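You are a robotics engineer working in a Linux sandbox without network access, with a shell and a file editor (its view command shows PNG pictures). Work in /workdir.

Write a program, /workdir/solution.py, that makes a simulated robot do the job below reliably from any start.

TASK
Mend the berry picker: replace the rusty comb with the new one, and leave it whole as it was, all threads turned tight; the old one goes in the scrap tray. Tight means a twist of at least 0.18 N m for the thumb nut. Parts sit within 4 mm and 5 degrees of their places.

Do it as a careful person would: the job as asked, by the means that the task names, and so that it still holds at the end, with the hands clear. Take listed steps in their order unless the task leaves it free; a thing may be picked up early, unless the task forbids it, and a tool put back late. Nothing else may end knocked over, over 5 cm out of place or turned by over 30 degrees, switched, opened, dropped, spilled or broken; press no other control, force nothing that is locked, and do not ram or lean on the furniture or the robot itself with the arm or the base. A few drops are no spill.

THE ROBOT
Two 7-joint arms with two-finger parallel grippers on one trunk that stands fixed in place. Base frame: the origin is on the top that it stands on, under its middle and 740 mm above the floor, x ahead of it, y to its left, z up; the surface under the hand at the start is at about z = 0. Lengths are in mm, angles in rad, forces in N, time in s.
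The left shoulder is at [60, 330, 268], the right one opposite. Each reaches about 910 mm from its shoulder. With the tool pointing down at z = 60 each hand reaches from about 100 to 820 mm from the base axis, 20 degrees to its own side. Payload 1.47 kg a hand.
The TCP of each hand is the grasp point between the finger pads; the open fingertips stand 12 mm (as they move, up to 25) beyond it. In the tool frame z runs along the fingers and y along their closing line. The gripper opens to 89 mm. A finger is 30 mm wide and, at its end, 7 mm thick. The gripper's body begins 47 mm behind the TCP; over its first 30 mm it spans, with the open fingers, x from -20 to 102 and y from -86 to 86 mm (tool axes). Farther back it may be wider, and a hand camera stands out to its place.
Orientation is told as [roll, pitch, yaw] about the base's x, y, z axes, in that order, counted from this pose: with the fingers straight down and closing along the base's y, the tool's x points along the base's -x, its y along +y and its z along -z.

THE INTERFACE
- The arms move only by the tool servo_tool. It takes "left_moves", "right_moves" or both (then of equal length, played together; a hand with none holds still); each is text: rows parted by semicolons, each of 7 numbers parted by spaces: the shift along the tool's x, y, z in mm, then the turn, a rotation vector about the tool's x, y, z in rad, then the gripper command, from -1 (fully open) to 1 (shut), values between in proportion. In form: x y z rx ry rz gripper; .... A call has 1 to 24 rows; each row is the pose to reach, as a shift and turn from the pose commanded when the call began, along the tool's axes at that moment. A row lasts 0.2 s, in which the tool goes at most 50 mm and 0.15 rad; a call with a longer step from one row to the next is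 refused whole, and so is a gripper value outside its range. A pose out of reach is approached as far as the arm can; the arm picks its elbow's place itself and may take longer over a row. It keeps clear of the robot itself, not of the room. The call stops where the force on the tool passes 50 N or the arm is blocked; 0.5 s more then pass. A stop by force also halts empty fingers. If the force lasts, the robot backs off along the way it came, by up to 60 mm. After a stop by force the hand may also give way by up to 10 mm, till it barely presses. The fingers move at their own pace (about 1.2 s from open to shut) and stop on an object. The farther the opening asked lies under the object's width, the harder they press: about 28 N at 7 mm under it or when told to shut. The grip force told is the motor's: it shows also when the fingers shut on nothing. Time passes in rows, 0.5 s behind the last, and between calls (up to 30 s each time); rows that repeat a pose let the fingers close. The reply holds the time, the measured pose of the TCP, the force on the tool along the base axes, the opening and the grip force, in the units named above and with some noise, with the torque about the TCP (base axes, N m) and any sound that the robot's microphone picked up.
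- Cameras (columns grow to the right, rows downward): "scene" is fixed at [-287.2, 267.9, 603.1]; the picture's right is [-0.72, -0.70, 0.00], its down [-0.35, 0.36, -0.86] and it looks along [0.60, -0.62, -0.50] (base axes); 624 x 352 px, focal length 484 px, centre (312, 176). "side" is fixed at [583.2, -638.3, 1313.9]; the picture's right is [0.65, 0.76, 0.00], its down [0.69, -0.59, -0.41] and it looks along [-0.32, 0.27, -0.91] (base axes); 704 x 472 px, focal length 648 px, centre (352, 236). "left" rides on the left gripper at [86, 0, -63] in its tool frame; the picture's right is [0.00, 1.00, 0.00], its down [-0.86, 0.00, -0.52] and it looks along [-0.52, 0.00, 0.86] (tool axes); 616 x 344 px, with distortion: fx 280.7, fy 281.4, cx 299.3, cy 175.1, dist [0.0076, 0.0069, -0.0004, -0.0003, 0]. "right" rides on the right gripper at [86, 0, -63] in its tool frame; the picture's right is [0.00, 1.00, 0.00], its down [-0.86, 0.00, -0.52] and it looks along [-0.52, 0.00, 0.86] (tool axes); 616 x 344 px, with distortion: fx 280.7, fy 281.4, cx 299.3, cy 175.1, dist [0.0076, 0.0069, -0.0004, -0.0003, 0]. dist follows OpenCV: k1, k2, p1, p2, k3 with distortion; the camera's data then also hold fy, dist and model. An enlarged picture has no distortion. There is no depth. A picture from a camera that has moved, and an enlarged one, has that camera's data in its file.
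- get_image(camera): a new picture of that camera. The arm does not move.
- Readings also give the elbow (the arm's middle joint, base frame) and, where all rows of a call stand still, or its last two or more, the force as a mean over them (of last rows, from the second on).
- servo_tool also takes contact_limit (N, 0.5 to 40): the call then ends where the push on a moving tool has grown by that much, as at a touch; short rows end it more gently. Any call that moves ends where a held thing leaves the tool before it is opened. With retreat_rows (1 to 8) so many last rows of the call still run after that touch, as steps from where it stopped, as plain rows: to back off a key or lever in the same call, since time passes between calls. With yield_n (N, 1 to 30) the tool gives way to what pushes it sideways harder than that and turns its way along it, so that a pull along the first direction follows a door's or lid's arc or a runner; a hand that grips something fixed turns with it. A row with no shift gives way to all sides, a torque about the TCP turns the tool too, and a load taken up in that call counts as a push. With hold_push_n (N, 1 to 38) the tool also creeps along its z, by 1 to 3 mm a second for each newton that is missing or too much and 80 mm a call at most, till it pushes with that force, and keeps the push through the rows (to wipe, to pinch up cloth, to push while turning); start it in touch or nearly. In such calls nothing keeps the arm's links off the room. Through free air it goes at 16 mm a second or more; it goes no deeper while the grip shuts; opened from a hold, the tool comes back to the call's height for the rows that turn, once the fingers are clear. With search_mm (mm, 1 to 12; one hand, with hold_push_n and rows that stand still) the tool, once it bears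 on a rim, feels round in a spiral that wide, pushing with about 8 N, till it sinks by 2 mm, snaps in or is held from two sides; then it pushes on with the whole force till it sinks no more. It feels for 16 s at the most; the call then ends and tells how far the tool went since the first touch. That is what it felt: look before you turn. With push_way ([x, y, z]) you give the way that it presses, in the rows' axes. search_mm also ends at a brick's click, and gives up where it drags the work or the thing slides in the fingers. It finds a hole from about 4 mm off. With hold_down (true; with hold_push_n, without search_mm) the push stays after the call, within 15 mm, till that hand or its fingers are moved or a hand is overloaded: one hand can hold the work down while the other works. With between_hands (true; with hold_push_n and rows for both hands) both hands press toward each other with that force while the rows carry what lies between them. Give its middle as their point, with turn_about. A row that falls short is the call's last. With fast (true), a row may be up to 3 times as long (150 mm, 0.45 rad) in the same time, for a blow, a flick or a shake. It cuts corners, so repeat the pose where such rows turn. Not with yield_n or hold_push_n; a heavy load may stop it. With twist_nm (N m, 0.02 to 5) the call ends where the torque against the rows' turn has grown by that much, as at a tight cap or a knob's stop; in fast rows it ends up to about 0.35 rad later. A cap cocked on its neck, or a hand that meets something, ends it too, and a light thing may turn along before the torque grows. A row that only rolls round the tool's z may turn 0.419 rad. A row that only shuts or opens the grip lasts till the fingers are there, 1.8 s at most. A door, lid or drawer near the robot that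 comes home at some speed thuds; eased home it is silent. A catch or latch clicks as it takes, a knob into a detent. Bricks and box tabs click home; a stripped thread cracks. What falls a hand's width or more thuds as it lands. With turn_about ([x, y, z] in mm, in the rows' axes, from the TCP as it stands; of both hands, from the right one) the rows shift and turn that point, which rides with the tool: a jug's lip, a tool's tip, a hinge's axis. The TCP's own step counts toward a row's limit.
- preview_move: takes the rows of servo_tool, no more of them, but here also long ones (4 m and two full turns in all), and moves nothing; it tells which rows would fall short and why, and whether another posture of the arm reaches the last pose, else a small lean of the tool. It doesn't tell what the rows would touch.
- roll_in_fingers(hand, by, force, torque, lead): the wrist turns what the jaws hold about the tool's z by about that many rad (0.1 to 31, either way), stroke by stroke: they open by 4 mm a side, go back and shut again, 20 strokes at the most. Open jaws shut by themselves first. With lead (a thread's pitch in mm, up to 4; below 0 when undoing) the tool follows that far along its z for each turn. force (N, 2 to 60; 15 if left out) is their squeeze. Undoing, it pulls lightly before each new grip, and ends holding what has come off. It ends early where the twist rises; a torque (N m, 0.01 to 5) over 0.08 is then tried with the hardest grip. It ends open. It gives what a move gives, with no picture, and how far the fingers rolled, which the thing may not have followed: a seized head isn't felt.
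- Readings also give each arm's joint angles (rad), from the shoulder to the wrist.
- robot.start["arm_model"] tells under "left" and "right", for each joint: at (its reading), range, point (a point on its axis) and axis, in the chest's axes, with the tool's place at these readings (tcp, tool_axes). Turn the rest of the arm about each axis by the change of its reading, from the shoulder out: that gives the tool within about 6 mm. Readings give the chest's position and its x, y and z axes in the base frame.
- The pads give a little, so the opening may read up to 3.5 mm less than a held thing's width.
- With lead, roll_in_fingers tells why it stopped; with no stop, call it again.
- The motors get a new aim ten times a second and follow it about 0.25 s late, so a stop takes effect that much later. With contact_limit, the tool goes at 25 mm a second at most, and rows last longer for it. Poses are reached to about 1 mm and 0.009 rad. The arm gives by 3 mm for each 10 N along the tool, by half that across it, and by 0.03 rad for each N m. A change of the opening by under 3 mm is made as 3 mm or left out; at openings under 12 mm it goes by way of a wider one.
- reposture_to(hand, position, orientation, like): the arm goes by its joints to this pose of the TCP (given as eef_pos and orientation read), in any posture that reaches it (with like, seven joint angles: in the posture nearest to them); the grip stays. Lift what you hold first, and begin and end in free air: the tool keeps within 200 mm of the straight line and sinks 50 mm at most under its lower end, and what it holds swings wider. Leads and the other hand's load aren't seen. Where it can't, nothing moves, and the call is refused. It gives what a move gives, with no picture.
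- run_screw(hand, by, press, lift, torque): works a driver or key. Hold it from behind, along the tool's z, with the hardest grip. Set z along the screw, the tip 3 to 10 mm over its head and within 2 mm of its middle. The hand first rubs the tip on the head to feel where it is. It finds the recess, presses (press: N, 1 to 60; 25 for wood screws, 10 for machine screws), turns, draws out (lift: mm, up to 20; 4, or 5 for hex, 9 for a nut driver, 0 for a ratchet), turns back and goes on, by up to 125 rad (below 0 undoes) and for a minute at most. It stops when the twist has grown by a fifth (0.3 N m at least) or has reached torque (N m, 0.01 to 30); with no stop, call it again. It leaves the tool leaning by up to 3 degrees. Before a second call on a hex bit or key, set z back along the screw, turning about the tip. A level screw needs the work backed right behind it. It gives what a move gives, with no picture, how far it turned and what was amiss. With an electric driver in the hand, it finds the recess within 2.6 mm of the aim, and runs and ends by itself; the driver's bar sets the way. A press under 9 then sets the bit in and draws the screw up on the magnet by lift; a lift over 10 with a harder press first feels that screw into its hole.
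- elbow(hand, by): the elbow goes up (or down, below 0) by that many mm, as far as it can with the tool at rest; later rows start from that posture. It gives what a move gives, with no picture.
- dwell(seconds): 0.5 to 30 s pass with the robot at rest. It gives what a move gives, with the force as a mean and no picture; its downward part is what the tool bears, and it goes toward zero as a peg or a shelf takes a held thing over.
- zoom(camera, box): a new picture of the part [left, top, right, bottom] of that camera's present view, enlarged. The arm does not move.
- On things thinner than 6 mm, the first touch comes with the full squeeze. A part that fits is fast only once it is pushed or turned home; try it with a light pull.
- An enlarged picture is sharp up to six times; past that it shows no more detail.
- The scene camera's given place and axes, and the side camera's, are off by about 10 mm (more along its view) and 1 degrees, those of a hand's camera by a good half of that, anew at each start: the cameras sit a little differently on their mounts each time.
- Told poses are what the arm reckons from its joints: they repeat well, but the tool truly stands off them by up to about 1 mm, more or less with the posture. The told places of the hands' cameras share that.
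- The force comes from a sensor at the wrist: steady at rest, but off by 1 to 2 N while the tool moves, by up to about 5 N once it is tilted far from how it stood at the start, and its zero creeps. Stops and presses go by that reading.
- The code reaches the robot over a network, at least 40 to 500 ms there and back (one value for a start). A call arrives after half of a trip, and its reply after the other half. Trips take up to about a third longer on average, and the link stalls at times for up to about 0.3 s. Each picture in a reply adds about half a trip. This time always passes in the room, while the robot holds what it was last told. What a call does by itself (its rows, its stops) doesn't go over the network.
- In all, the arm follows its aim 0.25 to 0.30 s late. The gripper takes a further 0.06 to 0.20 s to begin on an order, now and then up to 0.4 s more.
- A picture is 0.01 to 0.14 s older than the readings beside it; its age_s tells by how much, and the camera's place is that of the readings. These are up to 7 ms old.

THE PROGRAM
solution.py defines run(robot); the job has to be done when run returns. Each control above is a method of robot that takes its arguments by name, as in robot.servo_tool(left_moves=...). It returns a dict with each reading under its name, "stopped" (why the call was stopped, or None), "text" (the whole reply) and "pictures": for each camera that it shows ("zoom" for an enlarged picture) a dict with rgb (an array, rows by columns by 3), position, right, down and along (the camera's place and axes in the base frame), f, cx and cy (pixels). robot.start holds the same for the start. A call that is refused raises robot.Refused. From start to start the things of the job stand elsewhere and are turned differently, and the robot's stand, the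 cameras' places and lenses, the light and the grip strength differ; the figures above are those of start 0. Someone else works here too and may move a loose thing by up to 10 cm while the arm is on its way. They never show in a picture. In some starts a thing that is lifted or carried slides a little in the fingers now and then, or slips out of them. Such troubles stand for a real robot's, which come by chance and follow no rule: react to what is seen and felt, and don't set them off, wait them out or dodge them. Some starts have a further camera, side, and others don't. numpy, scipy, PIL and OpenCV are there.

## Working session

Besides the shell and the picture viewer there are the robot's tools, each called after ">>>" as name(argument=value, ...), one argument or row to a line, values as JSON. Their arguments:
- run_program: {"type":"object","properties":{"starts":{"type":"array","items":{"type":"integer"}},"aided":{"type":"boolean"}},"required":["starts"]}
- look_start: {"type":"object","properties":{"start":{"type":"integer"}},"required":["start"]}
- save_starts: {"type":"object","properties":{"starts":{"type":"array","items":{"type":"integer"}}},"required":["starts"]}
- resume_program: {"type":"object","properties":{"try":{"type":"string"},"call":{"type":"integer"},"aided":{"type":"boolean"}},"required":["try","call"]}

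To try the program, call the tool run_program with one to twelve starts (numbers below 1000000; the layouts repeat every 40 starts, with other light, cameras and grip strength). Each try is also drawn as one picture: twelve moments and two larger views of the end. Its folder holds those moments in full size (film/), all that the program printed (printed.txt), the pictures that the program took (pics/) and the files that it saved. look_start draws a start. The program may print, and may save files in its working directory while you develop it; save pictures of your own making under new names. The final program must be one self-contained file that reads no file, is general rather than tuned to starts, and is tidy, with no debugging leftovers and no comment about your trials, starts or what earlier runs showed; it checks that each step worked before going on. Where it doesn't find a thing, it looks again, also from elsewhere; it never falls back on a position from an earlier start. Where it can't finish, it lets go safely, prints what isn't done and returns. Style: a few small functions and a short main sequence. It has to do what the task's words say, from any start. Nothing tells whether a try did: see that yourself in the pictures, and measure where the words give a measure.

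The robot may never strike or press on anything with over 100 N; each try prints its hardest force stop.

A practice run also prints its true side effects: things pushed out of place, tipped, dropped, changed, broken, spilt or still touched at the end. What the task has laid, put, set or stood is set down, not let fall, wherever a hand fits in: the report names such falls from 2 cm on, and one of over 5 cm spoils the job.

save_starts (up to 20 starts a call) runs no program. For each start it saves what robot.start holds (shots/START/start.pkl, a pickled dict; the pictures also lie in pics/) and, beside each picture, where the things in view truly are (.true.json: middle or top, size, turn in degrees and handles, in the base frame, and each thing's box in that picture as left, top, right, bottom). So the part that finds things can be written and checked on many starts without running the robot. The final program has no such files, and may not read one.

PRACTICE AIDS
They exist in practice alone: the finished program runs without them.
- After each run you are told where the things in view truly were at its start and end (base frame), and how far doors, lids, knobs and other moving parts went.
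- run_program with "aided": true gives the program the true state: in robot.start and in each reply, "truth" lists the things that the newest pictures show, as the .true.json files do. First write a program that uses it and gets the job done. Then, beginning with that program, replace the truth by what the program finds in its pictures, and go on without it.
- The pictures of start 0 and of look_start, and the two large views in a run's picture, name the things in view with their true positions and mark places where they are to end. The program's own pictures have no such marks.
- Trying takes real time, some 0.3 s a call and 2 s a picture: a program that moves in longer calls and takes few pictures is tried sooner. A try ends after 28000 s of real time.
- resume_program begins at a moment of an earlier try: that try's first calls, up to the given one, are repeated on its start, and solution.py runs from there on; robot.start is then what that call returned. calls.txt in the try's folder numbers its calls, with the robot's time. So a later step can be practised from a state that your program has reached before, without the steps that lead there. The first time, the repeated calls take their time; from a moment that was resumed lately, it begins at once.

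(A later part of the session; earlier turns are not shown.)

```bash
cd /workdir; cat src/a_head.py src/c_arm.py
```

```text
"""Mends the berry picker: takes it apart, scraps the rusty comb and builds it up with the new one.

Lengths are in mm, angles in rad, forces in N. A part's pose is (x, y, yaw): the point midway
between its holes, and the way from there to its back, that is, away from the tines.
"""
import itertools
from dataclasses import dataclass, replace

import cv2
import numpy as np
from scipy import ndimage
from scipy.optimize import least_squares
from scipy.spatial.transform import Rotation

TURN = 2 * np.pi
DOWN = Rotation.from_matrix(np.diag([-1.0, 1.0, -1.0]))  # the tool at roll = pitch = yaw = 0
SPAN = 92.0           # from stud to stud
CLEAR = 190.0         # height of the TCP at which the fingers pass over everything on the table
STROKE = TURN / 5     # what a nut is turned by in one grip: two of its ten flats
LEAD = 1.0            # the studs' thread
THREAD = 6.0          # how far a nut runs on it
NOD = 0.085           # the tilt, tines down, at which the sole's back edge passes over the frame
TRIES = 8
CELL = 3.0            # grid of the table maps
GRID = np.stack(np.meshgrid(np.arange(-30, 660, CELL), np.arange(-720, 720, CELL), indexing="ij"), -1)


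class Trouble(Exception):
    """A step did not work out."""


@dataclass(eq=False)
class Part:
    """What a part looks like and how it is held."""
    name: str
    top: float             # height of its holes' rims over its underside
    rims: tuple = ()       # circles seen at a hole: radius, depth (of a sunk one only the far half shows)
    patches: tuple = ()    # colour, height(s), from x, to x, from |y|, to |y|
    holes: tuple = (-SPAN / 2, SPAN / 2)
    seat: float = 0.0      # height of its underside on the picker
    aside: float = 0.0     # how far beside the picker's middle it sits
    grip: tuple = (0, 0)   # the TCP when holding it: behind the holes, over its underside
    width: float = 0.0     # between the jaws
    turns: tuple = (0.0,)  # the yaws of the tool, counted from the part's, at which it can be held
    hollow: float = 0.0    # how far over its underside the studs first meet it
    travel: float = 120.0  # height of its underside while it is carried
    middle: float = 0.0    # how far behind the holes its middle lies
    radius: float = 0.0    # what it takes up round its middle
    room: float = 105.0    # the free table that it and the hand need there
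    likeness: float = 0.8  # the least match of its patches that is worth a closer look
    spot: np.ndarray = None  # the pose on the table that is kept free for it
    pose: np.ndarray = None
    level: float = 0.0     # the present height of its underside
    mounted: bool = True
    missed: tuple = ()     # the ways to hold it that met with something

    def rim_points(self, pose=None):
        x, y, yaw = self.pose if pose is None else pose
        return np.array([[*([x, y] + d * heading(yaw + TURN / 4)), self.level + self.top] for d in self.holes])


NEW_COMB = Part("new comb", top=14, rims=((4.05, 0),), seat=12, grip=(0, 31), width=32, middle=-42, radius=88,
                turns=(TURN / 4, -TURN / 4), mounted=False,
                patches=(("steel", 14, -13, 13, 0, 58), ("not wires", 14, -13, 13, 0, 58), ("wires", 4, -90, -20, 0, 48),
                         ("not steel", 7, 21, 33, 0, 58), ("not steel", 7, -15, 15, 66, 78)))
OLD_COMB = replace(NEW_COMB, name="rusty comb", mounted=True,
                   patches=(("rust", 14, -13, 13, 0, 58), ("rust", 14, -13, 13, 30, 58), ("brown", 4, -90, -20, 0, 48),
                            ("not rust", 7, 21, 33, 0, 58), ("not rust", 7, -15, 15, 66, 78)))
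NUT = Part("thumb nut", top=17, rims=((3.3, 0),), holes=(0.0,), seat=84, level=84, grip=(0, 28), width=28,
           turns=tuple(np.arange(10) * TURN / 10), travel=162, radius=28,
           patches=(("dark", 17, -10, 10, 0, 10), ("not dark", 8, -30, 30, 22, 30),
                    ("not dark", 8, 22, 30, 0, 22), ("not dark", 8, -30, -22, 0, 22)))
NUTS = tuple(replace(NUT, aside=aside) for aside in (-SPAN / 2, SPAN / 2))
HANDLE = Part("handle", top=10, rims=((4.0, 0),), seat=74, grip=(30, 72), width=22, middle=47, radius=88, room=92,
              patches=(("wood", 10, -10, 10, 20, 60), ("wood", 64, -8, 100, 0, 9),
                       ("not wood", 5, -30, -20, 20, 60), ("not wood", 5, 20, 30, 35, 60)))
HOOD = Part("hood", top=62, rims=((4.3, 0), (4.2, 2)), seat=12, grip=(42, 89), width=14, hollow=60, middle=45, radius=95, room=100,
            patches=(("red", (0, 62), -13, 102, 0, 61), ("not red", (0, 62), -16, 105, 67, 79),
                     ("not red", (0, 62), -31, -19, 0, 64), ("not red", (0, 62), 108, 120, 0, 64)))
PICKER = Part("picker", top=101, rims=NUT.rims, grip=(25, 146), width=22, turns=(TURN / 2,), travel=24, middle=45,
              patches=(("dark", 101, -9, 9, 37, 55), ("red", 74, 25, 100, 30, 60), ("wood", 138, -8, 100, 0, 9)))
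STUDS = Part("studs", top=97, rims=((2.0, 0), (3.0, 1)))
TRAY = Part("scrap tray", top=4, holes=(), likeness=0.85,
            patches=(("dark", 12, -76, 76, 64, 76), ("dark", 12, 68, 80, 0, 72), ("dark", 12, -80, -68, 0, 72),
                     ("not table", 12, -70, 70, 0, 66), ("not dark", 12, -85, 85, 90, 102),
                     ("not dark", 12, 95, 107, 0, 80), ("not dark", 12, -107, -95, 0, 80)))


def heading(yaw):
    return np.array([np.cos(yaw), np.sin(yaw)])


def shifted(pose, back, aside=0.0):
    return pose + np.r_[back * heading(pose[2]) + aside * heading(pose[2] + TURN / 4), 0]


def wrap(angle):
    return (angle + np.pi) % TURN - np.pi


def attitude(yaw, pitch=0.0):
    return Rotation.from_euler("xyz", [0.0, pitch, yaw]) * DOWN


def pose_between(holes, yaw):
    """The pose of a part with these holes; a single hole leaves the yaw as it is."""
    across = holes[-1] - holes[0]
    return np.array([*holes.mean(0)[:2], np.arctan2(-across[0], across[1]) if len(holes) > 1 else yaw])


# ---------------------------------------------------------------- moving

class Arm:
    """One arm with its hand and camera; pos and rot are the pose that it was last told."""

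    def __init__(self, robot, hand):
        self.robot, self.hand, self.side = robot, hand, 1 if hand == "left" else -1
        self.shoulder = np.array(robot.start["arm_model"][hand]["point"][0][:2])
        self.reply, self.grip, self.fix, self.ready = robot.start, -1.0, np.zeros(6), False
        self.held, self.offset, self.turn = None, None, None  # a part, its place in the tool's axes, the tool's yaw from its own
        self.pos, self.rot = self.measured()
        self.first = (self.pos, self.rot, robot.start["pictures"][hand])

    def read(self, name):
        return np.array(self.reply[f"{self.hand}_{name}"], float)

    def measured(self):
        return self.read("eef_pos"), Rotation.from_euler("xyz", self.read("orientation")) * DOWN

    @property
    def yaw(self):
        return (self.rot * DOWN).as_euler("xyz")[2]

    def rest(self):
        self.reply = self.robot.dwell(seconds=0.5)

    def take_stock(self):
        """Comes to rest and counts on from the measured pose."""
        self.rest()
        self.pos, self.rot = self.measured()

    def polar(self, pos, yaw):
        """Reach, bearing and height from the shoulder, and the wrist's turn, whose stop is at 0."""
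        dx, dy = pos[:2] - self.shoulder
        return np.array([np.hypot(dx, dy), np.arctan2(dy, dx), pos[2], (yaw - np.arctan2(dy, dx)) % TURN])

    def path(self, pos, yaw, pitch, step):
        """Poses that lead straight to the goal, but round the arm's base, and keep the wrist off its stop."""
        start, goal = self.polar(self.pos, self.yaw), self.polar(np.array(pos), yaw)
        reach, bearing, z, _ = np.array([self.polar(point, 0) for point in np.linspace(self.pos, pos, 100)]).T
        xy = self.shoulder + (np.maximum(reach, min(230, start[0], goal[0])) * heading(bearing)).T
        wrist, tilt = np.linspace([start[3], (self.rot * DOWN).as_euler("xyz")[1]], [goal[3], pitch], 100).T
        track = np.c_[xy, z, bearing + wrist, tilt]
        rows = np.r_[0, np.cumsum(np.linalg.norm(np.diff(track, axis=0) / [step, step, step, 0.14, 0.14], axis=1))]
        marks = np.linspace(0, rows[-1], int(rows[-1]) + 2)[1:]
        return [(row[:3], attitude(*row[3:])) for row in np.array([np.interp(marks, rows, column) for column in track.T]).T]

    def moves(self, poses, grips=None):
        back = self.rot.inv()
        rows = [[*back.apply(pos - self.pos), *(back * rot).as_rotvec(), grip]
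                for (pos, rot), grip in zip(poses, grips or itertools.repeat(self.grip))]
        return {self.hand + "_moves": "; ".join(" ".join(f"{value:.4f}" for value in row) for row in rows)}

    def run(self, poses, grips=None, **options):
        """Goes through the poses; tells whether it got to the last one."""
        for i in range(0, len(poses), 24):
            self.reply = self.robot.servo_tool(**self.moves(poses[i:i + 24], grips), **options)
            self.pos, self.rot = poses[i:i + 24][-1]
            pos, rot = self.measured()
            if self.reply["stopped"] or np.linalg.norm(pos - self.pos) > 4 or (rot * self.rot.inv()).magnitude() > 0.05:
                log('  stop', self.hand, brief(self))  #D
                self.take_stock()
                return False
        return True

    def go(self, pos, yaw, pitch=0.0):
        if not self.run(self.path(pos, yaw, pitch, 30 if self.held else 45)):
            raise Trouble(f"the {self.hand} hand did not get to {np.round(pos)}")

    def go_exactly(self, pos, yaw, pitch=0.0):
        for _ in range(3):
            self.go(pos, yaw, pitch)
            self.take_stock()
            log('  exact', (self.pos - pos).round(2), (self.rot * attitude(yaw).inv()).as_rotvec().round(3))  #D
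            if np.linalg.norm((self.pos - pos)[:2]) < 0.45 and (self.rot * attitude(yaw, pitch).inv()).magnitude() < 0.007:
                return

    def line(self, pos, step):
        count = int(np.linalg.norm(pos - self.pos) / step) + 1
        return [(point, self.rot) for point in np.linspace(self.pos, pos, count + 1)[1:]]

    def to_height(self, z):
        if not self.run(self.line(np.r_[self.pos[:2], z], 30)):
            raise Trouble(f"the {self.hand} hand did not get to a height of {z:.0f}")

    def feel_to(self, z, step, force=3.0):
        """Moves up or down until something resists; tells whether the way was free."""
        free = abs(z - self.pos[2]) < 0.1 or self.run(self.line(np.r_[self.pos[:2], z], step), contact_limit=force)
        log('  feel', round(z, 1), free, brief(self))  #D
        return free

    def jaws(self, opening):
        self.grip = max(-1.0, 1 - opening / 44.4)
        self.run([(self.pos, self.rot)] * 2)

    def holding(self):
        return self.held is not None and self.grip > 0 and abs(self.read("width") - self.held.width) < 3

    def load(self):
        """The pose and level of the held part."""
        x, y, level = self.pos + self.rot.apply(self.offset)
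        return np.array([x, y, self.yaw - self.turn]), level

    def reaches(self, pos, yaw):
        """Whether the hand can get to this pose from above."""
        if not 0.25 < self.polar(pos, yaw)[3] < TURN - 0.25:
            return False
        poses = self.path([*pos[:2], CLEAR], yaw, 0.0, 45)[::-4][::-1] + [(pos, attitude(yaw))]
        return "fall short" not in self.robot.preview_move(**self.moves(poses))["text"]

    def swing(self, pos, yaw, joints):
        self.reply = self.robot.reposture_to(hand=self.hand, position=pos, orientation=[0, 0, yaw], like=joints)
        self.pos, self.rot = self.measured()

    def park(self):
        """Swings out to the side, with the bulge of the shoulder turned away from the table."""
        self.to_height(420)
        self.run(self.line(np.array([350, 600 * self.side, 420]), 45))
        self.swing([315, 837 * self.side, 420], -1.07 * self.side, [1.55, -0.35, -2.6, 1.3, 0, 1.5, 1.0])
        self.ready = False

    def get_ready(self):
        """Takes a posture with the elbow up and the wrist in the middle of its range."""
        self.to_height(420)
        self.swing([350, 200 * self.side, 400], np.pi, [0.4, -0.5, 0, 2.0, 0, 1.5, 0.4])
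        self.ready = True

    def look(self):
        self.rest()
        return View(self.robot.get_image(camera=self.hand)["pictures"][self.hand], self.fix)

    def look_out(self, x, y):
        """A wide view of the table from high up."""
        self.to_height(max(self.pos[2], 300))
        self.grip = self.grip if self.held else -1.0
        self.go([x, y, 380], np.pi, 0.3)
        return self.look()

    def look_at(self, points, window):
        """An enlarged view of each point."""
        self.rest()
        (pos, rot), (first_pos, first_rot, first_picture) = self.measured(), self.first
        views = []
        for point in points:
            corners = point + (window + 6) * np.array([[1, 1, 0], [1, -1, 0], [-1, 1, 0], [-1, -1, 0]])
            pixels = View(first_picture, self.fix).pixels((first_rot * rot.inv()).apply(corners - pos) + first_pos)
            size = np.array(first_picture["rgb"].shape[1::-1])
            box = np.r_[np.clip(pixels.min(0), 0, size - 20), np.clip(pixels.max(0), 20, size)]
            views.append(View(self.robot.zoom(camera=self.hand, box=[int(v) for v in box])["pictures"]["zoom"], self.fix))
            keep(views[-1], point)  #D
        return views
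```

```bash
cd /workdir; cat src/d_job.py
```

```text
# ---------------------------------------------------------------- finding

def lookouts(arm, part):
    """Wide views of the table, beginning near where the part was last seen."""
    near = -150 * arm.side if part.pose is None else part.pose[1]
    for x in (330, 260):
        for y in sorted(arm.side * np.arange(-150, 601, 150), key=lambda y: abs(y - near)):
            yield arm.look_out(x, y)


def guesses(arm, part, levels=(0.0,)):
    """Poses and levels to try: where the part was last seen, then wherever a wide view shows its like."""
    if part.pose is not None:
        yield part.pose, part.level
    for view in lookouts(arm, part):
        keep(view, np.zeros(3))  #D
        found = [(score - level / 2000, pose, level) for level in levels
                 for score, pose in likely_poses(view, replace(part, level=level))]
        found.sort(key=lambda guess: -guess[0])
        log('  lookout', part.name, [(round(float(s), 2), p.round(2).tolist(), l) for s, p, l in found[:4]])  #D
        yield from ((pose, level) for score, pose, level in found[:4] if score > max(part.likeness, found[0][0] - 0.08))


def sight(arm, part, window):
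    """Measures the part's pose from where the hand is; gives the camera's place and the holes, or None."""
    expected = part.rim_points()
    views = arm.look_at(expected, window)
    holes = holes_in(views, part, expected, window)
    if holes is None:
        return None
    part.pose = pose_between(holes, part.pose[2])
    return views[0].eye, holes


def close_in(arm, part, turn):
    """Comes down over a part in two looks, which also tell how high it lies; tells whether it is there."""
    sightings, grip = [], part.level + part.grip[1]
    for z, window in ((max(CLEAR, grip + 110), 14), (grip + 50, 9)):
        arm.go([*grip_point(part, part.pose, 0)[:2], max(z, CLEAR + part.level / 2)], part.pose[2] + turn)
        sightings.append(arm.feel_to(z, 5, 5) and sight(arm, part, window))
        if not sightings[-1]:
            arm.to_height(max(arm.pos[2], CLEAR))
            return False
    rise = rise_of(sightings)
    log('  rise', part.name, part.level, rise)  #D
    if abs(rise) > 2.5:
        part.pose, part.level = pose_between(raised(*sightings[-1], rise), part.pose[2]), max(part.level + rise, 0)
    return True


def calibrate(arm, mark):
    """Looks at a pair of holes or studs from all sides, which shows how the camera truly sits."""
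    pair, shots = mark.rim_points(), []
    for turn, z, back in ((2, 250, 0), (2, 180, 30), (1, 215, -10), (1, 280, 10), (0, 260, 60), (0, 175, 30)):
        yaw = mark.pose[2] + arm.side * turn * TURN / 4
        arm.run(arm.path([*(mark.pose[:2] + back * heading(yaw)), z], yaw, 0.0, 45))
        shots.append([view.picture for view in arm.look_at(pair, 20)])
    fix = arm.fix
    for window in (20, 3):
        sightings = []
        for views in ([View(picture, fix) for picture in shot] for shot in shots):
            holes = holes_in(views, mark, pair, window)
            if holes is not None:
                sightings.append([(view.picture, view.pixels(hole)) for view, hole in zip(views, holes)])
        if len(sightings) < 4:
            return False
        fix, pair = camera_fix(sightings, np.c_[pair[:, :2], [mark.top] * 2])
    arm.fix, STUDS.pose = fix, pose_between(pair, 0)
    mark.pose = STUDS.pose
    return True


def sight_studs(arm, turn):
    """Measures the studs anew, as the sole has play in its frame."""
    yaw = STUDS.pose[2] + turn
    for back, z, window in ((20, CLEAR, 5), (0, CLEAR + 30, 8), (50, CLEAR, 12)):
        arm.go([*(STUDS.pose[:2] + back * heading(yaw)), z], yaw)
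        if sight(arm, STUDS, window):
            return
    raise Trouble("the studs are not to be seen")


def seat_pose(part):
    return shifted(STUDS.pose, 0, part.aside)


def on_studs(arm, part):
    """Whether the part is seen in its place on the picker."""
    seat = seat_pose(part)
    arm.go([*(seat[:2] - 20 * heading(seat[2])), 300], seat[2])
    view = arm.look()
    keep(view, np.r_[seat[:2], part.seat])  #D
    log('  on studs', part.name, [(round(float(s), 2), (p - seat).round(2).tolist()) for s, p in likely_poses(view, replace(part, level=part.seat))[:4]])  #D
    return any(score > 0.78 and np.linalg.norm(part.rim_points(pose) - part.rim_points(seat), axis=1).max() < 11
               for score, pose in likely_poses(view, replace(part, level=part.seat)))


def find_tray(arm):
    for view in lookouts(arm, TRAY):
        keep(view, np.zeros(3))  #D
        log('  lookout tray', [(round(float(s), 2), p.round(2).tolist()) for s, p in likely_poses(view, TRAY)[:1]])  #D
        pose = best_pose([view], TRAY)
        if pose is not None:
            TRAY.pose = pose
            return
    raise Trouble("the scrap tray is not to be found")


class Table:
    """A map of the free table."""

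    def __init__(self, views):
        free = np.max([view.plan(colours(view)["table"], GRID, 0) for view in views], 0) > 0.5
        free = ndimage.binary_opening(ndimage.median_filter(free, 3), iterations=3) & (GRID[..., 0] > 85)
        self.room = ndimage.distance_transform_edt(np.pad(free, 1))[1:-1, 1:-1] * CELL
        self.taken = []

    def room_at(self, point):
        i, j = np.clip((point - GRID[0, 0]) / CELL, 0, np.array(GRID.shape[:2]) - 1).astype(int)
        return self.room[i, j]

    def reserve(self, arm, part):
        """A pose for the part on free table, in easy reach and near the picker."""
        reach = np.linalg.norm(GRID - arm.shoulder, axis=2)
        spare = np.min([self.room - part.room, reach - 260, 640 - reach]
                       + [np.linalg.norm(GRID - spot, axis=2) - radius - part.radius for spot, radius in self.taken], 0)
        merit = 100 * np.minimum(spare, 6) - np.linalg.norm(GRID - STUDS.pose[:2], axis=2)
        best = np.unravel_index(np.argmax(merit), merit.shape)
        if spare[best] < -15:
            raise Trouble(f"there is no room for the {part.name}")
        self.taken.append((GRID[best], part.radius))
        yaw = STUDS.pose[2] + arm.polar(np.r_[GRID[best], 0], 0)[1] - arm.polar(STUDS.pose, 0)[1]
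        log('  spot', part.name, GRID[best], round(yaw, 2), spare[best].round())  #D
        return np.r_[GRID[best] - part.middle * heading(yaw), yaw]


# ---------------------------------------------------------------- taking

def grip_point(part, pose, level):
    return np.r_[pose[:2] + part.grip[0] * heading(pose[2]), level + part.grip[1]]


def way_to_hold(arm, table, part):
    """The turn and skew of the best grip in reach, or None. Jaws that come askew turn the part as they shut."""
    pos = grip_point(part, part.pose, part.level)

    def cost(way):
        yaw = part.pose[2] + sum(way)
        camera_room = min(table.room_at(pos[:2] - 125 * heading(yaw)), 40)
        return 300 * abs(way[1]) - camera_room + 5 * abs(arm.polar(pos, yaw)[3] - np.pi) + 100 * part.missed.count(way)

    for turn, skew in sorted(itertools.product(part.turns, (0, 0.25, -0.25, 0.5, -0.5, 0.75, -0.75)), key=cost):
        if arm.reaches(pos, part.pose[2] + turn + skew):
            log('  way', part.name, round(turn, 2), skew)  #D
            return turn, skew
    return None


def grasp(arm, part, turn, skew=0.0):
    """Comes down round the part and shuts the jaws on it."""
    pos, yaw = grip_point(part, part.pose, part.level), part.pose[2] + turn + skew
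    arm.jaws(part.width + (8 if part.mounted and part in NUTS else 15) + 65 * abs(skew))
    arm.go([*pos[:2], arm.pos[2]], yaw)
    arm.go_exactly(pos + [0, 0, 35], yaw)
    arm.feel_to(pos[2], 3)
    if arm.pos[2] > pos[2] + (3 if part.mounted else 9):
        part.missed += ((turn, skew),)
        raise Trouble(f"something is in the way at the {part.name}")
    arm.jaws(0)
    log('  grasp', part.name, brief(arm))  #D
    arm.held, arm.turn = part, turn
    arm.offset = attitude(turn).inv().apply([-part.grip[0], 0, part.level - arm.pos[2]])
    if not arm.holding():
        raise Trouble(f"the jaws did not shut squarely on the {part.name}")


def check_hold(arm):
    """Measures, by its holes, how the part now sits in the fingers."""
    part = arm.held
    arm.take_stock()
    part.pose, part.level = arm.load()
    expected = part.rim_points()
    views = arm.look_at(expected, 12)
    holes = holes_in(views, part, expected, 12, least=0.47)
    if not arm.holding():
        raise Trouble(f"the {part.name} has slipped out")
    if holes is not None:
        holes = raised(views[0].eye, holes, rise_of([(views[0].eye, holes)]))
        log('  in hand', part.name, arm.rot.inv().apply(holes - expected).round(2).tolist(), brief(arm))  #D
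        arm.offset = arm.rot.inv().apply(holes.mean(0) - arm.pos) + [0, 0, part.top]
        arm.turn = wrap(arm.yaw - pose_between(holes, part.pose[2])[2])


def lift(arm):
    """Raises the held part to its travelling height."""
    arm.to_height(arm.held.travel + arm.offset[2])
    arm.held.mounted = False
    check_hold(arm)
    if arm.held.travel + arm.offset[2] > arm.pos[2] + 2:
        arm.to_height(arm.held.travel + arm.offset[2])


def home_in(arm, table, part):
    """Finds a loose part, on the table or on top of something, and hovers over it; gives the way to hold it."""
    for part.pose, part.level in guesses(arm, part, (0.0, HOOD.top + 6)):
        way = way_to_hold(arm, table, part)
        if way is not None:
            arm.jaws(part.width + 20 + 55 * abs(way[1]))
            if close_in(arm, part, sum(way)):
                return way
    raise Trouble(f"the {part.name} is not to be found within reach")


def pick_up(arm, table, part):
    grasp(arm, part, *home_in(arm, table, part))
    lift(arm)


def draw_off(arm):
    """Draws the held part up along the studs; if it sticks, it is left on them."""
    part = arm.held
    top = STUDS.top + 2 - part.hollow + arm.offset[2]
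    if not any(arm.pos[2] > top or arm.feel_to(top, 4, 6) for _ in range(2)):
        lower(arm, part.seat)
        release(arm, seat_pose(part), part.seat)
        raise Trouble(f"the {part.name} did not come off the studs")
    lift(arm)


def turn_at_studs(arm, table, part):
    """The yaw of the tool, counted from the picker's, with which the part will be held there."""
    if part in NUTS:
        return nut_turn(arm)
    return (part.pose is not None and way_to_hold(arm, table, part) or part.turns)[0]


def lift_off(arm, table, part):
    part.pose, part.level = STUDS.pose, part.seat
    turn = turn_at_studs(arm, table, part)
    sight_studs(arm, turn)
    part.pose = STUDS.pose
    grasp(arm, part, turn)
    draw_off(arm)


# ---------------------------------------------------------------- putting

def tool_pose(arm, pose, level, nod=0.0):
    """The TCP, yaw and pitch that bring the held part to a pose, with its underside at that level."""
    yaw, pitch = pose[2] + arm.turn, -nod * np.cos(arm.turn)
    return np.r_[pose[:2], level] - attitude(yaw, pitch).apply(arm.offset), yaw, pitch


def lower(arm, level):
    """Lowers the held part until it bears, firmly enough to right a tilt; tells how far over this level that is."""
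    z = level + arm.offset[2]
    if arm.holding() and (arm.pos[2] < z + 12 or arm.feel_to(z + 10, 4, 8)):
        arm.feel_to(z - 6, 1.2, 8)
    if not arm.holding():
        raise Trouble(f"the {arm.held.name} has slipped out")
    return arm.pos[2] - z


def release(arm, pose, level):
    part, arm.held = arm.held, None
    part.pose, part.level = pose, level
    arm.jaws(part.width + 9)
    arm.to_height(max(arm.pos[2], CLEAR))


def set_down(arm, pose, level, within):
    """Sets the held part down at a pose, unless it meets something on the way; tells whether it did."""
    arm.go(*tool_pose(arm, pose, arm.held.travel))
    check_hold(arm)
    if lower(arm, level) > within:
        lift(arm)
        return False
    release(arm, pose, level)
    return True


def set_aside(arm, table):
    part = arm.held
    while part.spot is None or not set_down(arm, part.spot, 0.0, 12):
        part.spot = table.reserve(arm, part)


def lay_in_tray(arm):
    comb = arm.held
    for yaw in sorted(TRAY.pose[2] + np.arange(4) * TURN / 4, key=lambda yaw: abs(wrap(yaw + arm.turn - arm.yaw))):
        pose = np.r_[TRAY.pose[:2] + 36 * heading(yaw), yaw]
        if arm.reaches(*tool_pose(arm, pose, TRAY.top)[:2]):
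            set_down(arm, pose, TRAY.top, 8)
            break
    find_tray(arm)
    if arm.held or np.linalg.norm(comb.pose[:2] - 36 * heading(comb.pose[2]) - TRAY.pose[:2]) > 20:
        raise Trouble(f"the {comb.name} is not in the tray")


def thread_on(arm, pose):
    """Lowers the held part's holes over the studs' tips; tells whether they went in."""
    tips = STUDS.top - arm.held.hollow
    if arm.held is NEW_COMB:  # the tines swing round behind the studs, well away from the robot
        over = np.r_[pose[:2] + 45 * heading(pose[2]), arm.pos[2]]
        arm.go(over, arm.polar(arm.pos, arm.yaw)[3] + arm.polar(over, 0)[1])
        arm.go(over, pose[2] + arm.turn)
    arm.go(*tool_pose(arm, pose, arm.held.travel))
    check_hold(arm)
    arm.go(*tool_pose(arm, pose, tips + 9))
    arm.go_exactly(*tool_pose(arm, pose, tips + 3))
    arm.feel_to(tips - 5.5 + arm.offset[2], 1.0, 2.5)
    if arm.holding() and arm.load()[1] > tips - 4:
        arm.run([(arm.pos, arm.rot)] * 2, hold_push_n=6, search_mm=4)
        log('  search', brief(arm))  #D
        arm.take_stock()
    return arm.holding() and arm.load()[1] < tips - 4


def mount(arm, table):
    """Puts the held part on the studs. A nut comes to rest on the first turn of the thread."""
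    part, pose = arm.held, seat_pose(arm.held)
    level = part.seat + THREAD * (part in NUTS)
    if part in NUTS:
        arm.turn = nut_turn(arm)
    if not (thread_on(arm, pose) and lower(arm, level) < 6):
        draw_off(arm)
        set_aside(arm, table)
        raise Trouble(f"the {part.name} did not go onto the studs")
    part.mounted = True
    release(arm, pose, level)


# ---------------------------------------------------------------- the nuts

def nut_turn(arm):
    """The tool's yaw, counted from the picker's, at which the fingers pass beside the handle."""
    return min((TURN / 4, -TURN / 4), key=lambda turn: abs(arm.polar(STUDS.pose, STUDS.pose[2] + turn)[3] - np.pi))


def take_hold(arm, nut, way):
    """Takes a nut on its stud, with the wrist at the start of a stroke that way (1 is up)."""
    nut.pose = seat_pose(nut)
    arm.jaws(nut.width + 8)
    if not close_in(arm, nut, nut_turn(arm)):
        raise Trouble("the nut is not on its stud")
    grasp(arm, nut, nut_turn(arm) - way * STROKE / 2)
    arm.held = None


def spin(arm, nut, way, **options):
    """Three strokes that turn the nut up (1) or down (-1); tells whether nothing stopped them."""
    pos, rot, poses = arm.pos, arm.rot, []
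    for _ in range(3):
        nut.level = np.clip(nut.level + way * LEAD * STROKE / TURN, nut.seat - 0.5, nut.seat + THREAD + 0.5)
        end = np.r_[pos[:2], nut.level + nut.grip[1]]
        turned = [Rotation.from_euler("z", way * (STROKE - 0.002) * k / 3) * rot for k in range(4)]
        poses += list(zip(np.linspace(pos, end, 4), turned)) + [(end, r) for r in turned[::-1]]
        pos = end
    arm.grip = 1 - (nut.width + 8) / 44.4
    free = arm.run(poses, ([1.0] * 4 + [arm.grip] * 4) * 3, **options)
    log('  spin', free, brief(arm))  #D
    return free


def comes_free(arm):
    """Pulls lightly at the nut; the hand stays up if it came along."""
    arm.jaws(0)
    arm.rest()
    z, before = arm.pos[2], arm.read("force")[2]
    arm.to_height(z + 2.5)
    arm.rest()
    log('  pull', before, brief(arm))  #D
    if before - arm.read("force")[2] < 2.5 and arm.feel_to(z + 12, 2):
        return True
    arm.to_height(z)
    return False


def unscrew(arm, nut):
    take_hold(arm, nut, 1)
    for _ in range(16):
        if not spin(arm, nut, 1):
            break
        if nut.level > nut.seat + THREAD + 0.4 and comes_free(arm):
            arm.held = nut
            return lift(arm)
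    raise Trouble("the nut does not come off")


def tighten(arm, nut):
    """Runs a nut down till it bears, then turns it with a twist well over the one asked for."""
    take_hold(arm, nut, -1)
    if all(spin(arm, nut, -1, twist_nm=0.12) for _ in range(15)) or nut.level > nut.seat + 2:
        raise Trouble("the nut did not come down on the handle")
    nut.level, firm = nut.seat, 0
    for _ in range(TRIES):
        arm.jaws(nut.width + 8)
        arm.go(grip_point(nut, nut.pose, nut.seat), nut.pose[2] + nut_turn(arm) + 0.4)
        arm.reply = arm.robot.roll_in_fingers(hand=arm.hand, by=0.8, force=30, torque=0.4, lead=LEAD)
        log('  roll', brief(arm))  #D
        firm += "rose to the torque" in arm.reply["text"]
        arm.take_stock()
        if firm == 2:
            arm.grip = 1 - arm.read("width") / 44.4
            return arm.to_height(CLEAR)
    raise Trouble("the nut did not get tight")


# ---------------------------------------------------------------- the whole picker

def hemmed_in(arms):
    """Whether the tines end so near an arm's base that a comb cannot be lifted past it."""
    tips = STUDS.rim_points()[:, :2] - 100 * heading(STUDS.pose[2])
    return any(np.linalg.norm(tips - arm.shoulder, axis=1).min() < 110 for arm in arms)


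def slide_into_frame(arm, pose):
    """Lowers the sole's front edge into the frame and slides it up to the wall; tells whether it went in."""
    for aside in (0, 2, -2, 4, -4):
        arm.go(*tool_pose(arm, shifted(pose, 18, aside), PICKER.travel, NOD))
        if lower(arm, 3) < 5:
            arm.to_height(arm.pos[2] + 3)
            free = arm.run(arm.line(arm.pos - np.r_[32 * heading(pose[2]), 0], 2), contact_limit=3)
            log('  slide', free, arm.load(), brief(arm))  #D
            arm.go(*tool_pose(arm, shifted(arm.load()[0], 1), 4))
            return lower(arm, 0) < 3 and not free
    lower(arm, 0)
    return False


def turn_round(arm, table, picker):
    """Lifts the picker out of its frame by the handle and puts it back the other way round."""
    turn, _ = home_in(arm, table, picker)
    start, level = picker.pose, picker.level
    if picker.spot is None:
        picker.spot = shifted(start, 2 * picker.middle) + [0, 0, TURN / 2]
    grasp(arm, picker, turn)
    arm.to_height(arm.pos[2] + 4)
    check_hold(arm)
    for back, rise in ((0, 5), (18, 5), (18, picker.travel)):
        arm.go(*tool_pose(arm, shifted(start, back), level + rise, NOD))
    seated = slide_into_frame(arm, picker.spot)
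    release(arm, arm.load()[0], 0.0)
    home_in(arm, table, picker)
    log('  turned', seated, picker.pose, picker.spot, picker.level)  #D
    if not seated or picker.level or np.linalg.norm(picker.rim_points() - picker.rim_points(picker.spot), axis=1).max() > 6:
        raise Trouble("the picker does not sit in its frame")
    STUDS.pose, picker.spot = picker.pose, None


# ---------------------------------------------------------------- the job

def take_off(arm, table, part):
    """Takes a part off the picker, or from where it fell."""
    if not part.mounted:
        pick_up(arm, table, part)
    elif part in NUTS:
        unscrew(arm, part)
    else:
        lift_off(arm, table, part)


def remove(arm, table, part):
    if not arm.held:
        take_off(arm, table, part)
    set_aside(arm, table)


def scrap(arm, table, part):
    if not arm.held:
        find_tray(arm)
        take_off(arm, table, part)
    lay_in_tray(arm)


def fit(arm, table, part):
    """Fetches a part and puts it in its place on the picker."""
    if not (part.mounted or arm.held):
        sight_studs(arm, turn_at_studs(arm, table, part))
        pick_up(arm, table, part)
        part.spot = part.pose if part.spot is None else part.spot
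    if arm.held:
        mount(arm, table)
    if part in NUTS:
        tighten(arm, part)


def recover(arm, part):
    """Sees what has become of a part after a mishap."""
    if arm.holding() and not part.mounted:
        return
    if arm.holding():
        lower(arm, 0)
    if arm.held:
        part.pose, part.level, arm.held = arm.load()[0], 0.0, None
    arm.jaws(max(arm.read("width"), part.width + 9))
    arm.to_height(max(arm.pos[2], CLEAR + 30))
    if part is not PICKER:
        was_mounted, part.mounted = part.mounted, on_studs(arm, part)
        if part.mounted and not (was_mounted and part.level):
            part.level = part.seat + THREAD * (part in NUTS)


def persist(step, arm, table, part):
    """Repeats a step until it works."""
    for attempt in range(TRIES):
        try:
            if attempt:
                recover(arm, part)
            return step(arm, table, part)
        except Trouble as trouble:
            last = trouble
            log('  TROUBLE', trouble, brief(arm))  #D
    raise last


def call_up(arm, other):
    """Parks the other arm and readies this one."""
    if not arm.ready:
        other.park()
        arm.get_ready()


def find_picker(arms):
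    """Finds the picker; gives the arms, first the one that has it at the easier distance."""
    scout, other = sorted(arms, key=lambda arm: abs(arm.pos[1]))
    call_up(scout, other)
    for PICKER.pose, _ in guesses(scout, PICKER):
        arm, other = sorted(arms, key=lambda arm: abs(arm.polar(PICKER.pose, 0)[0] - 480))
        call_up(arm, other)
        if calibrate(arm, PICKER):
            return arm, other
        call_up(*sorted(arms, key=lambda arm: arm is not scout))
    raise Trouble("the picker is not to be found")


def survey(arm):
    """Notes where the new comb and the tray lie, and keeps room free for the parts that come off."""
    views = [arm.look_out(330, arm.side * y) for y in (-150, 50, 250)]
    table = Table(views)
    NEW_COMB.pose, TRAY.pose = best_pose(views, NEW_COMB), best_pose(views, TRAY)
    log('  survey', NEW_COMB.pose, TRAY.pose)  #D
    for part in (HOOD, HANDLE, *NUTS):
        part.spot = table.reserve(arm, part)
    return table


def arm_for(step, arm, other):
    """Readies the arm for a step: the other one serves a tray that is beyond the first."""
    if step is scrap and (TRAY.pose is None or arm.polar(TRAY.pose, 0)[0] > 700):
        call_up(other, arm)
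        if not (calibrate(other, STUDS) or calibrate(other, STUDS)):
            raise Trouble(f"the {other.hand} hand's camera does not find the studs")
        return other
    call_up(arm, other)
    return arm


def let_go(arm):
    """Sets down what the hand holds right where it is, and lifts the hand clear."""
    if arm.holding():
        arm.feel_to(arm.offset[2] - 4, 2)
    arm.held = None
    arm.jaws(arm.read("width") + 9)
    arm.feel_to(max(arm.pos[2], 300), 5, 10)


def run(robot):
    arms = [Arm(robot, "left"), Arm(robot, "right")]
    steps = [(remove, part) for part in (*NUTS, HANDLE, HOOD)] + [(scrap, OLD_COMB)]
    steps += [(fit, part) for part in (NEW_COMB, HOOD, HANDLE, *NUTS)]
    try:
        arm, other = find_picker(arms)
        table = survey(arm)
        if hemmed_in(arms):
            steps = [(turn_round, PICKER), *steps, (turn_round, PICKER)]
        while steps:
            step, part = steps[0]
            persist(step, arm_for(step, arm, other), table, part)
            steps.pop(0)
        print("The picker is mended.")
    except (Trouble, robot.Refused) as trouble:
        print(f"Stopped: {trouble}. Not done:", ", ".join(f"{step.__name__} ({part.name})" for step, part in steps))
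    for arm in arms:
        let_go(arm)
```

```bash
cd /workdir; cat src/b_see.py src/z_debug.py
```

```text
# ---------------------------------------------------------------- seeing

class View:
    """A hand camera's picture. The fix (shift, turn) corrects the camera's told place."""

    def __init__(self, picture, fix):
        told = np.column_stack([picture[key] for key in ("right", "down", "along")])
        self.picture = picture
        self.axes = told @ Rotation.from_rotvec(fix[3:]).as_matrix()
        self.eye = picture["position"] + told @ fix[:3]
        self.focal = picture["f"]
        self.centre = np.array([picture["cx"], picture["cy"]]) - 0.5

    def pixels(self, points):
        local = (points - self.eye) @ self.axes
        return local[..., :2] / np.maximum(local[..., 2:], 1.0) * self.focal + self.centre

    def plan(self, image, grid, z, border=cv2.BORDER_CONSTANT):
        """The image as it lies on a grid of points (x, y) at height z."""
        where = self.pixels(np.dstack([grid, np.full(grid.shape[:2], z)])).astype(np.float32)
        return cv2.remap(image.astype(np.float32), where, None, cv2.INTER_LINEAR, borderMode=border)


def colours(view):
    """How far each pixel has each of the job's colours, judged against the green of the table."""
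    r, g, b = np.log(cv2.GaussianBlur(view.picture["rgb"].astype(np.float32), (0, 0), 0.8) + 10).transpose(2, 0, 1)
    green = g - (r + b) / 2
    table = green > min(0.07, np.percentile(green, 95))
    green, warm, light = (value - np.median(value[table]) for value in (green, r - b, g))

    def band(value, low, high, soft):
        return np.clip(np.minimum(value - low, high - value) / soft + 0.5, 0, 1)

    maps = {"table": band(green, -0.05, 0.1, 0.03) * band(warm, -0.2, 0.15, 0.05),
            "steel": band(green, -0.3, -0.07, 0.03) * band(warm, -0.3, 0.25, 0.1) * band(light, -0.3, 9, 0.2),
            "dark": band(green, -0.3, -0.07, 0.03) * band(warm, -0.3, 0.2, 0.1) * band(light, -9, 0.25, 0.2),
            "wood": band(green, -0.2, -0.03, 0.03) * band(warm, 0.17, 0.5, 0.1) * band(light, -0.1, 9, 0.2),
            "rust": band(green, -0.33, -0.16, 0.04) * band(warm, 0.5, 9, 0.1),
            "brown": band(green, -0.3, -0.05, 0.04) * band(warm, 0.1, 9, 0.1) * band(light, -9, 0.1, 0.2),
            "red": band(green, -9, -0.33, 0.08)}
    size = 2 * round(4 * view.focal / view.eye[2]) + 1  # a little more than from tine to tine
    grey, small = np.log(view.picture["rgb"].mean(2, dtype=np.float32) + 10), (size, size)
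    ripple = ndimage.grey_closing(grey, small) - ndimage.grey_opening(grey, small)
    maps["wires"] = band(ndimage.grey_opening(ripple, (2 * size + 1,) * 2), 0.2, 9, 0.15)
    return {**maps, **{"not " + name: 1 - value for name, value in maps.items()}}


def likely_poses(view, part):
    """The poses, best first, at which the picture has the part's colour patches."""
    maps, boxes = colours(view), []
    for colour, heights, x0, x1, y0, y1 in part.patches:
        plans = [view.plan(maps[colour], GRID, part.level + z) for z in np.atleast_1d(heights)]
        plan = np.max(plans, 0) if colour.startswith("not") else np.min(plans, 0)
        boxes += [(plan, x0, x1, y0, y1), (plan, x0, x1, -y1, -y0)] if y0 else [(plan, x0, x1, -y1, y1)]
    yaws = np.arange(1 if len(part.holes) == 1 else 48) * TURN / 48
    dx, dy = np.mgrid[-50:51, -50:51] * CELL
    score = np.ones((len(yaws), *GRID.shape[:2]), np.float32)
    for layer, yaw in zip(score, yaws):
        x, y = dx * np.cos(yaw) + dy * np.sin(yaw), dy * np.cos(yaw) - dx * np.sin(yaw)
        for plan, x0, x1, y0, y1 in boxes:
            patch = ((x >= x0) & (x <= x1) & (y >= y0) & (y <= y1)).astype(np.float32)
            layer *= np.maximum(cv2.filter2D(plan, -1, patch / patch.sum(), borderType=cv2.BORDER_CONSTANT), 0)
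    score = ndimage.gaussian_filter(score, (0.5, 1, 1), mode="wrap") ** (1 / len(boxes))
    peaks = np.argwhere((score == ndimage.maximum_filter(score, (9, 13, 13), mode="wrap")) & (score > 0.55))
    return sorted(((score[k, i, j], np.array([*GRID[i, j], yaws[k]])) for k, i, j in peaks), key=lambda p: -p[0])


def best_pose(views, part):
    """The pose at which the views show the part best, or None."""
    found = [match for view in views for match in likely_poses(view, part)[:1] if match[0] > part.likeness]
    return max(found, key=lambda match: match[0])[1] if found else None


def rim_centres(view, point, rims, window, step=0.125):
    """The best (score, centre) of a hole's rims near a point, at the height of that point."""
    span = np.arange(-window - 6, window + 6, step)
    grid = np.stack(np.meshgrid(span, span, indexing="ij"), -1) + point[:2]
    plan = cv2.GaussianBlur(view.plan(view.picture["rgb"], grid, point[2], cv2.BORDER_REPLICATE), (0, 0), 1.5)
    slope = cv2.Sobel(plan, cv2.CV_32F, 0, 1) + 1j * cv2.Sobel(plan, cv2.CV_32F, 1, 0)
    edges = (slope ** 2).sum(2)  # doubled angles: a rim counts whether it is light or dark inside
    strength = np.sqrt(abs(edges)) + 1e-3
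    edges /= strength * (cv2.dilate(strength, np.ones((7, 7))) + 2 * np.median(strength))
    slant = complex(*(point - view.eye)[:2]) / (view.eye[2] - point[2])
    dx, dy = np.mgrid[-48:49, -48:49] * step
    kernel = np.zeros(dx.shape, complex)
    for radius, depth in rims:
        spoke = dx + 1j * dy + depth * slant
        shown = (spoke * slant.conjugate()).real >= 0 if depth else 1
        kernel += shown * np.exp(2j * np.angle(spoke) - 0.5 * ((abs(spoke) - radius) / step) ** 2)
    kernel /= abs(kernel).sum()
    score = cv2.filter2D(edges.real, -1, kernel.real) + cv2.filter2D(edges.imag, -1, kernel.imag)
    peaks = np.argwhere(score == ndimage.maximum_filter(score, 9))
    best = sorted(peaks, key=lambda p: -score[tuple(p)])[:6]
    return [(score[i, j], np.array([*grid[i, j], point[2]])) for i, j in best]


def holes_in(views, part, expected, window, least=0.35):
    """The part's holes, each from its own view and at the height expected, or None."""
    found = [rim_centres(view, point, part.rims, window) for view, point in zip(views, expected)]
    best, holes = least, None
    for choice in itertools.product(*found):
        scores, centres = map(np.array, zip(*choice))
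        score = np.prod(np.maximum(scores, 0)) ** (1 / len(scores))
        if len(centres) == 2:
            score -= max(0, abs(np.linalg.norm(centres[1] - centres[0]) - SPAN) - 2) / 60
        if score > best:
            best, holes = score, centres
    log('  holes', part.name, '%.2f' % best, [[round(float(s), 2) for s, _ in f[:2]] for f in found], None if holes is None else (holes - expected)[:, :2].round(2).tolist(), None if holes is None else round(np.linalg.norm(holes[0] - holes[-1]), 2))  #D
    return holes


def raised(eye, holes, rise):
    """Where holes seen from the eye lie if they are that much higher than was thought."""
    return holes + (eye - holes) * rise / (eye[2] - holes[:, 2:])


def rise_of(sightings):
    """How much higher holes must lie for their sightings (eye, holes) to agree with each other and the span."""
    def misfit(rise):
        seen = np.array([raised(eye, holes, rise) for eye, holes in sightings])
        spans = np.linalg.norm(np.diff(seen, axis=1), axis=2)
        return (np.diff(seen, axis=0) ** 2).sum() + ((spans - SPAN) ** 2).sum() + 1e-6 * rise ** 2

    return min(np.arange(-100, 101) / 4, key=misfit)


def camera_fix(sightings, guess):
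    """The fix that makes all sightings (picture, pixel) of a pair of holes agree, and that pair."""
    def errors(x):
        fix, pair = x[:6], x[6:].reshape(2, 3)
        misses = []
        for sighting in sightings:
            for (picture, pixel), point in zip(sighting, pair):
                view = View(picture, fix)
                misses += list((view.pixels(point) - pixel) * np.linalg.norm(point - view.eye) / view.focal)
        return np.r_[np.array(misses) / 0.15, (np.linalg.norm(pair[1] - pair[0]) - SPAN) / 0.2,
                     (pair - guess)[:, 2] / 0.5, fix[:3] / 6, fix[3:] / 0.012]

    x = np.r_[np.zeros(6), guess.ravel()]
    for loss in ("linear", "soft_l1", "cauchy"):
        x = least_squares(errors, x, x_scale="jac", loss=loss, f_scale=2).x
    log('  fix', len(sightings), x[:3].round(2), (x[3:6] * 1000).round(1), 'worst', (np.sort(abs(errors(x)[:4 * len(sightings)]))[-3:] * .15).round(2), x[6:].round(2))  #D
    return x[:6], x[6:].reshape(2, 3)


# ---- debugging aids (not in the final program)
import pickle as _pickle
np.set_printoptions(suppress=True, linewidth=220, precision=2)
_LOG = open('log.txt', 'w'); _S = {'n': 0, 'calls': 0, 't': 0, 'truth': None, 'step': 0}
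def log(*a):
    print('%4d %6.1f' % (_S['calls'], _S['t']), *a, file=_LOG, flush=True)
_RESUME = None   # (state file, step number)
_STOP = None
def _parts(): return dict(new=NEW_COMB, old=OLD_COMB, n0=NUTS[0], n1=NUTS[1], handle=HANDLE, hood=HOOD, tray=TRAY, studs=STUDS, picker=PICKER)
_find_picker, _survey, _hemmed_in, _arm_for, _persist = find_picker, survey, hemmed_in, arm_for, persist
def find_picker(arms):
    if not _RESUME:
        _S['arms'] = _find_picker(arms); return _S['arms']
    d = _pickle.load(open(_RESUME[0], 'rb')); out = []
    for hand, fix, grip, first, shoulder, ready in d['arms']:
        a = arms[hand == 'right']
        a.fix, a.grip, a.first, a.shoulder, a.ready = fix, grip, (first[0], Rotation.from_quat(first[1]), first[2]), shoulder, ready; a.take_stock(); out.append(a)
    table = Table.__new__(Table); table.__dict__.update(d['table'])
    for n, p in _parts().items(): p.__dict__.update(d['parts'][n])
    _S.update(arms=out, table=table, hemmed=d['hemmed'])
    return out
def survey(arm):
    if not _RESUME: _S['table'] = _survey(arm)
    return _S['table']
def hemmed_in(arms):
    if not _RESUME: _S['hemmed'] = _hemmed_in(arms)
    return _S['hemmed']
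def arm_for(step, arm, other):
    k = _S['step'] = _S['step'] + 1
    if _RESUME and k < _RESUME[1]: return None
    if _STOP and k > _STOP: raise SystemError('stop')
    log('==', k, step.__name__)
    arms = [(a.hand, a.fix, a.grip, (a.first[0], a.first[1].as_quat(), a.first[2]), a.shoulder, a.ready) for a in (arm, other)]
    _pickle.dump(dict(arms=arms, table=_S['table'].__dict__, calls=_S['calls'], hemmed=_S['hemmed'],
                      parts={n: {f: getattr(p, f) for f in ('pose', 'level', 'spot', 'mounted', 'missed')} for n, p in _parts().items()}), open('state%02d.pkl' % k, 'wb'))
    return _arm_for(step, arm, other)
def persist(step, arm, table, part):
    if arm: _persist(step, arm, table, part)
def dbg_breakaway(arm):
    for nut in NUTS:
        nut.level = nut.seat
        take_hold(arm, nut, 1); arm.jaws(36); arm.rest(); t0 = arm.read('ft_torque')[2]; out = []; arm.jaws(0)
        for k in range(14):
            arm.run([(arm.pos, Rotation.from_euler('z', 0.03) * arm.rot)] * 3); out.append(float(round(arm.read('ft_torque')[2] - t0, 2)))
        log('  BREAK', out)
        arm.jaws(36); arm.to_height(CLEAR)
def brief(arm):
    r, h = arm.reply, arm.hand
    ex = [l for l in r['text'].split('\n') if not l.startswith(('left_', 'right_', 'chest', 'time_s')) and 'joints allow' not in l]
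    return f"{r[h+'_eef_pos']} {r[h+'_orientation']} F{r[h+'_force']} T{r[h+'_ft_torque']} w{r[h+'_width']} g{r[h+'_finger_force']} " + ' | '.join(ex)
def keep(view, point):
    _S['n'] += 1
    _pickle.dump(dict(pic=view.picture, eye=view.eye, axes=view.axes, point=point, call=_S['calls']), open('z%04d.pkl' % _S['calls'], 'wb'))
class _Spy:
    def __init__(self, robot): 
        self.robot, self.start, self.Refused = robot, dict(robot.start), robot.Refused
        if _RESUME: self.start['pictures'] = dict(left=None, right=None); _S['calls'] = _pickle.load(open(_RESUME[0], 'rb'))['calls']
    def __getattr__(self, name):
        def call(**kw):
            _S['calls'] += 1
            r = getattr(self.robot, name)(**kw)
            _S['t'] = r.get('time_s', _S['t'])
            if r.get('truth'):
                for t in r['truth']:
                    if 'centre' in t:
                        k = (t['name'], tuple(t['centre']), t['yaw'], t['tilt'])
                        if k not in _S.setdefault('seen', set()): _S['seen'].add(k); log('     TRUE', *k)
            if 'sound' in r.get('text', '') or 'thud' in r.get('text', '') or 'heard' in r.get('text', ''): log('     SOUND', [l for l in r['text'].split('\n') if 'sound' in l or 'heard' in l])
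            return r
        return call
_run = run
def _after(): pass
def run(robot):
    import traceback
    try:
        _run(_Spy(robot)); _after()
    except Exception:
        log(traceback.format_exc()); print(traceback.format_exc()[-200:])
    log('== end')
```

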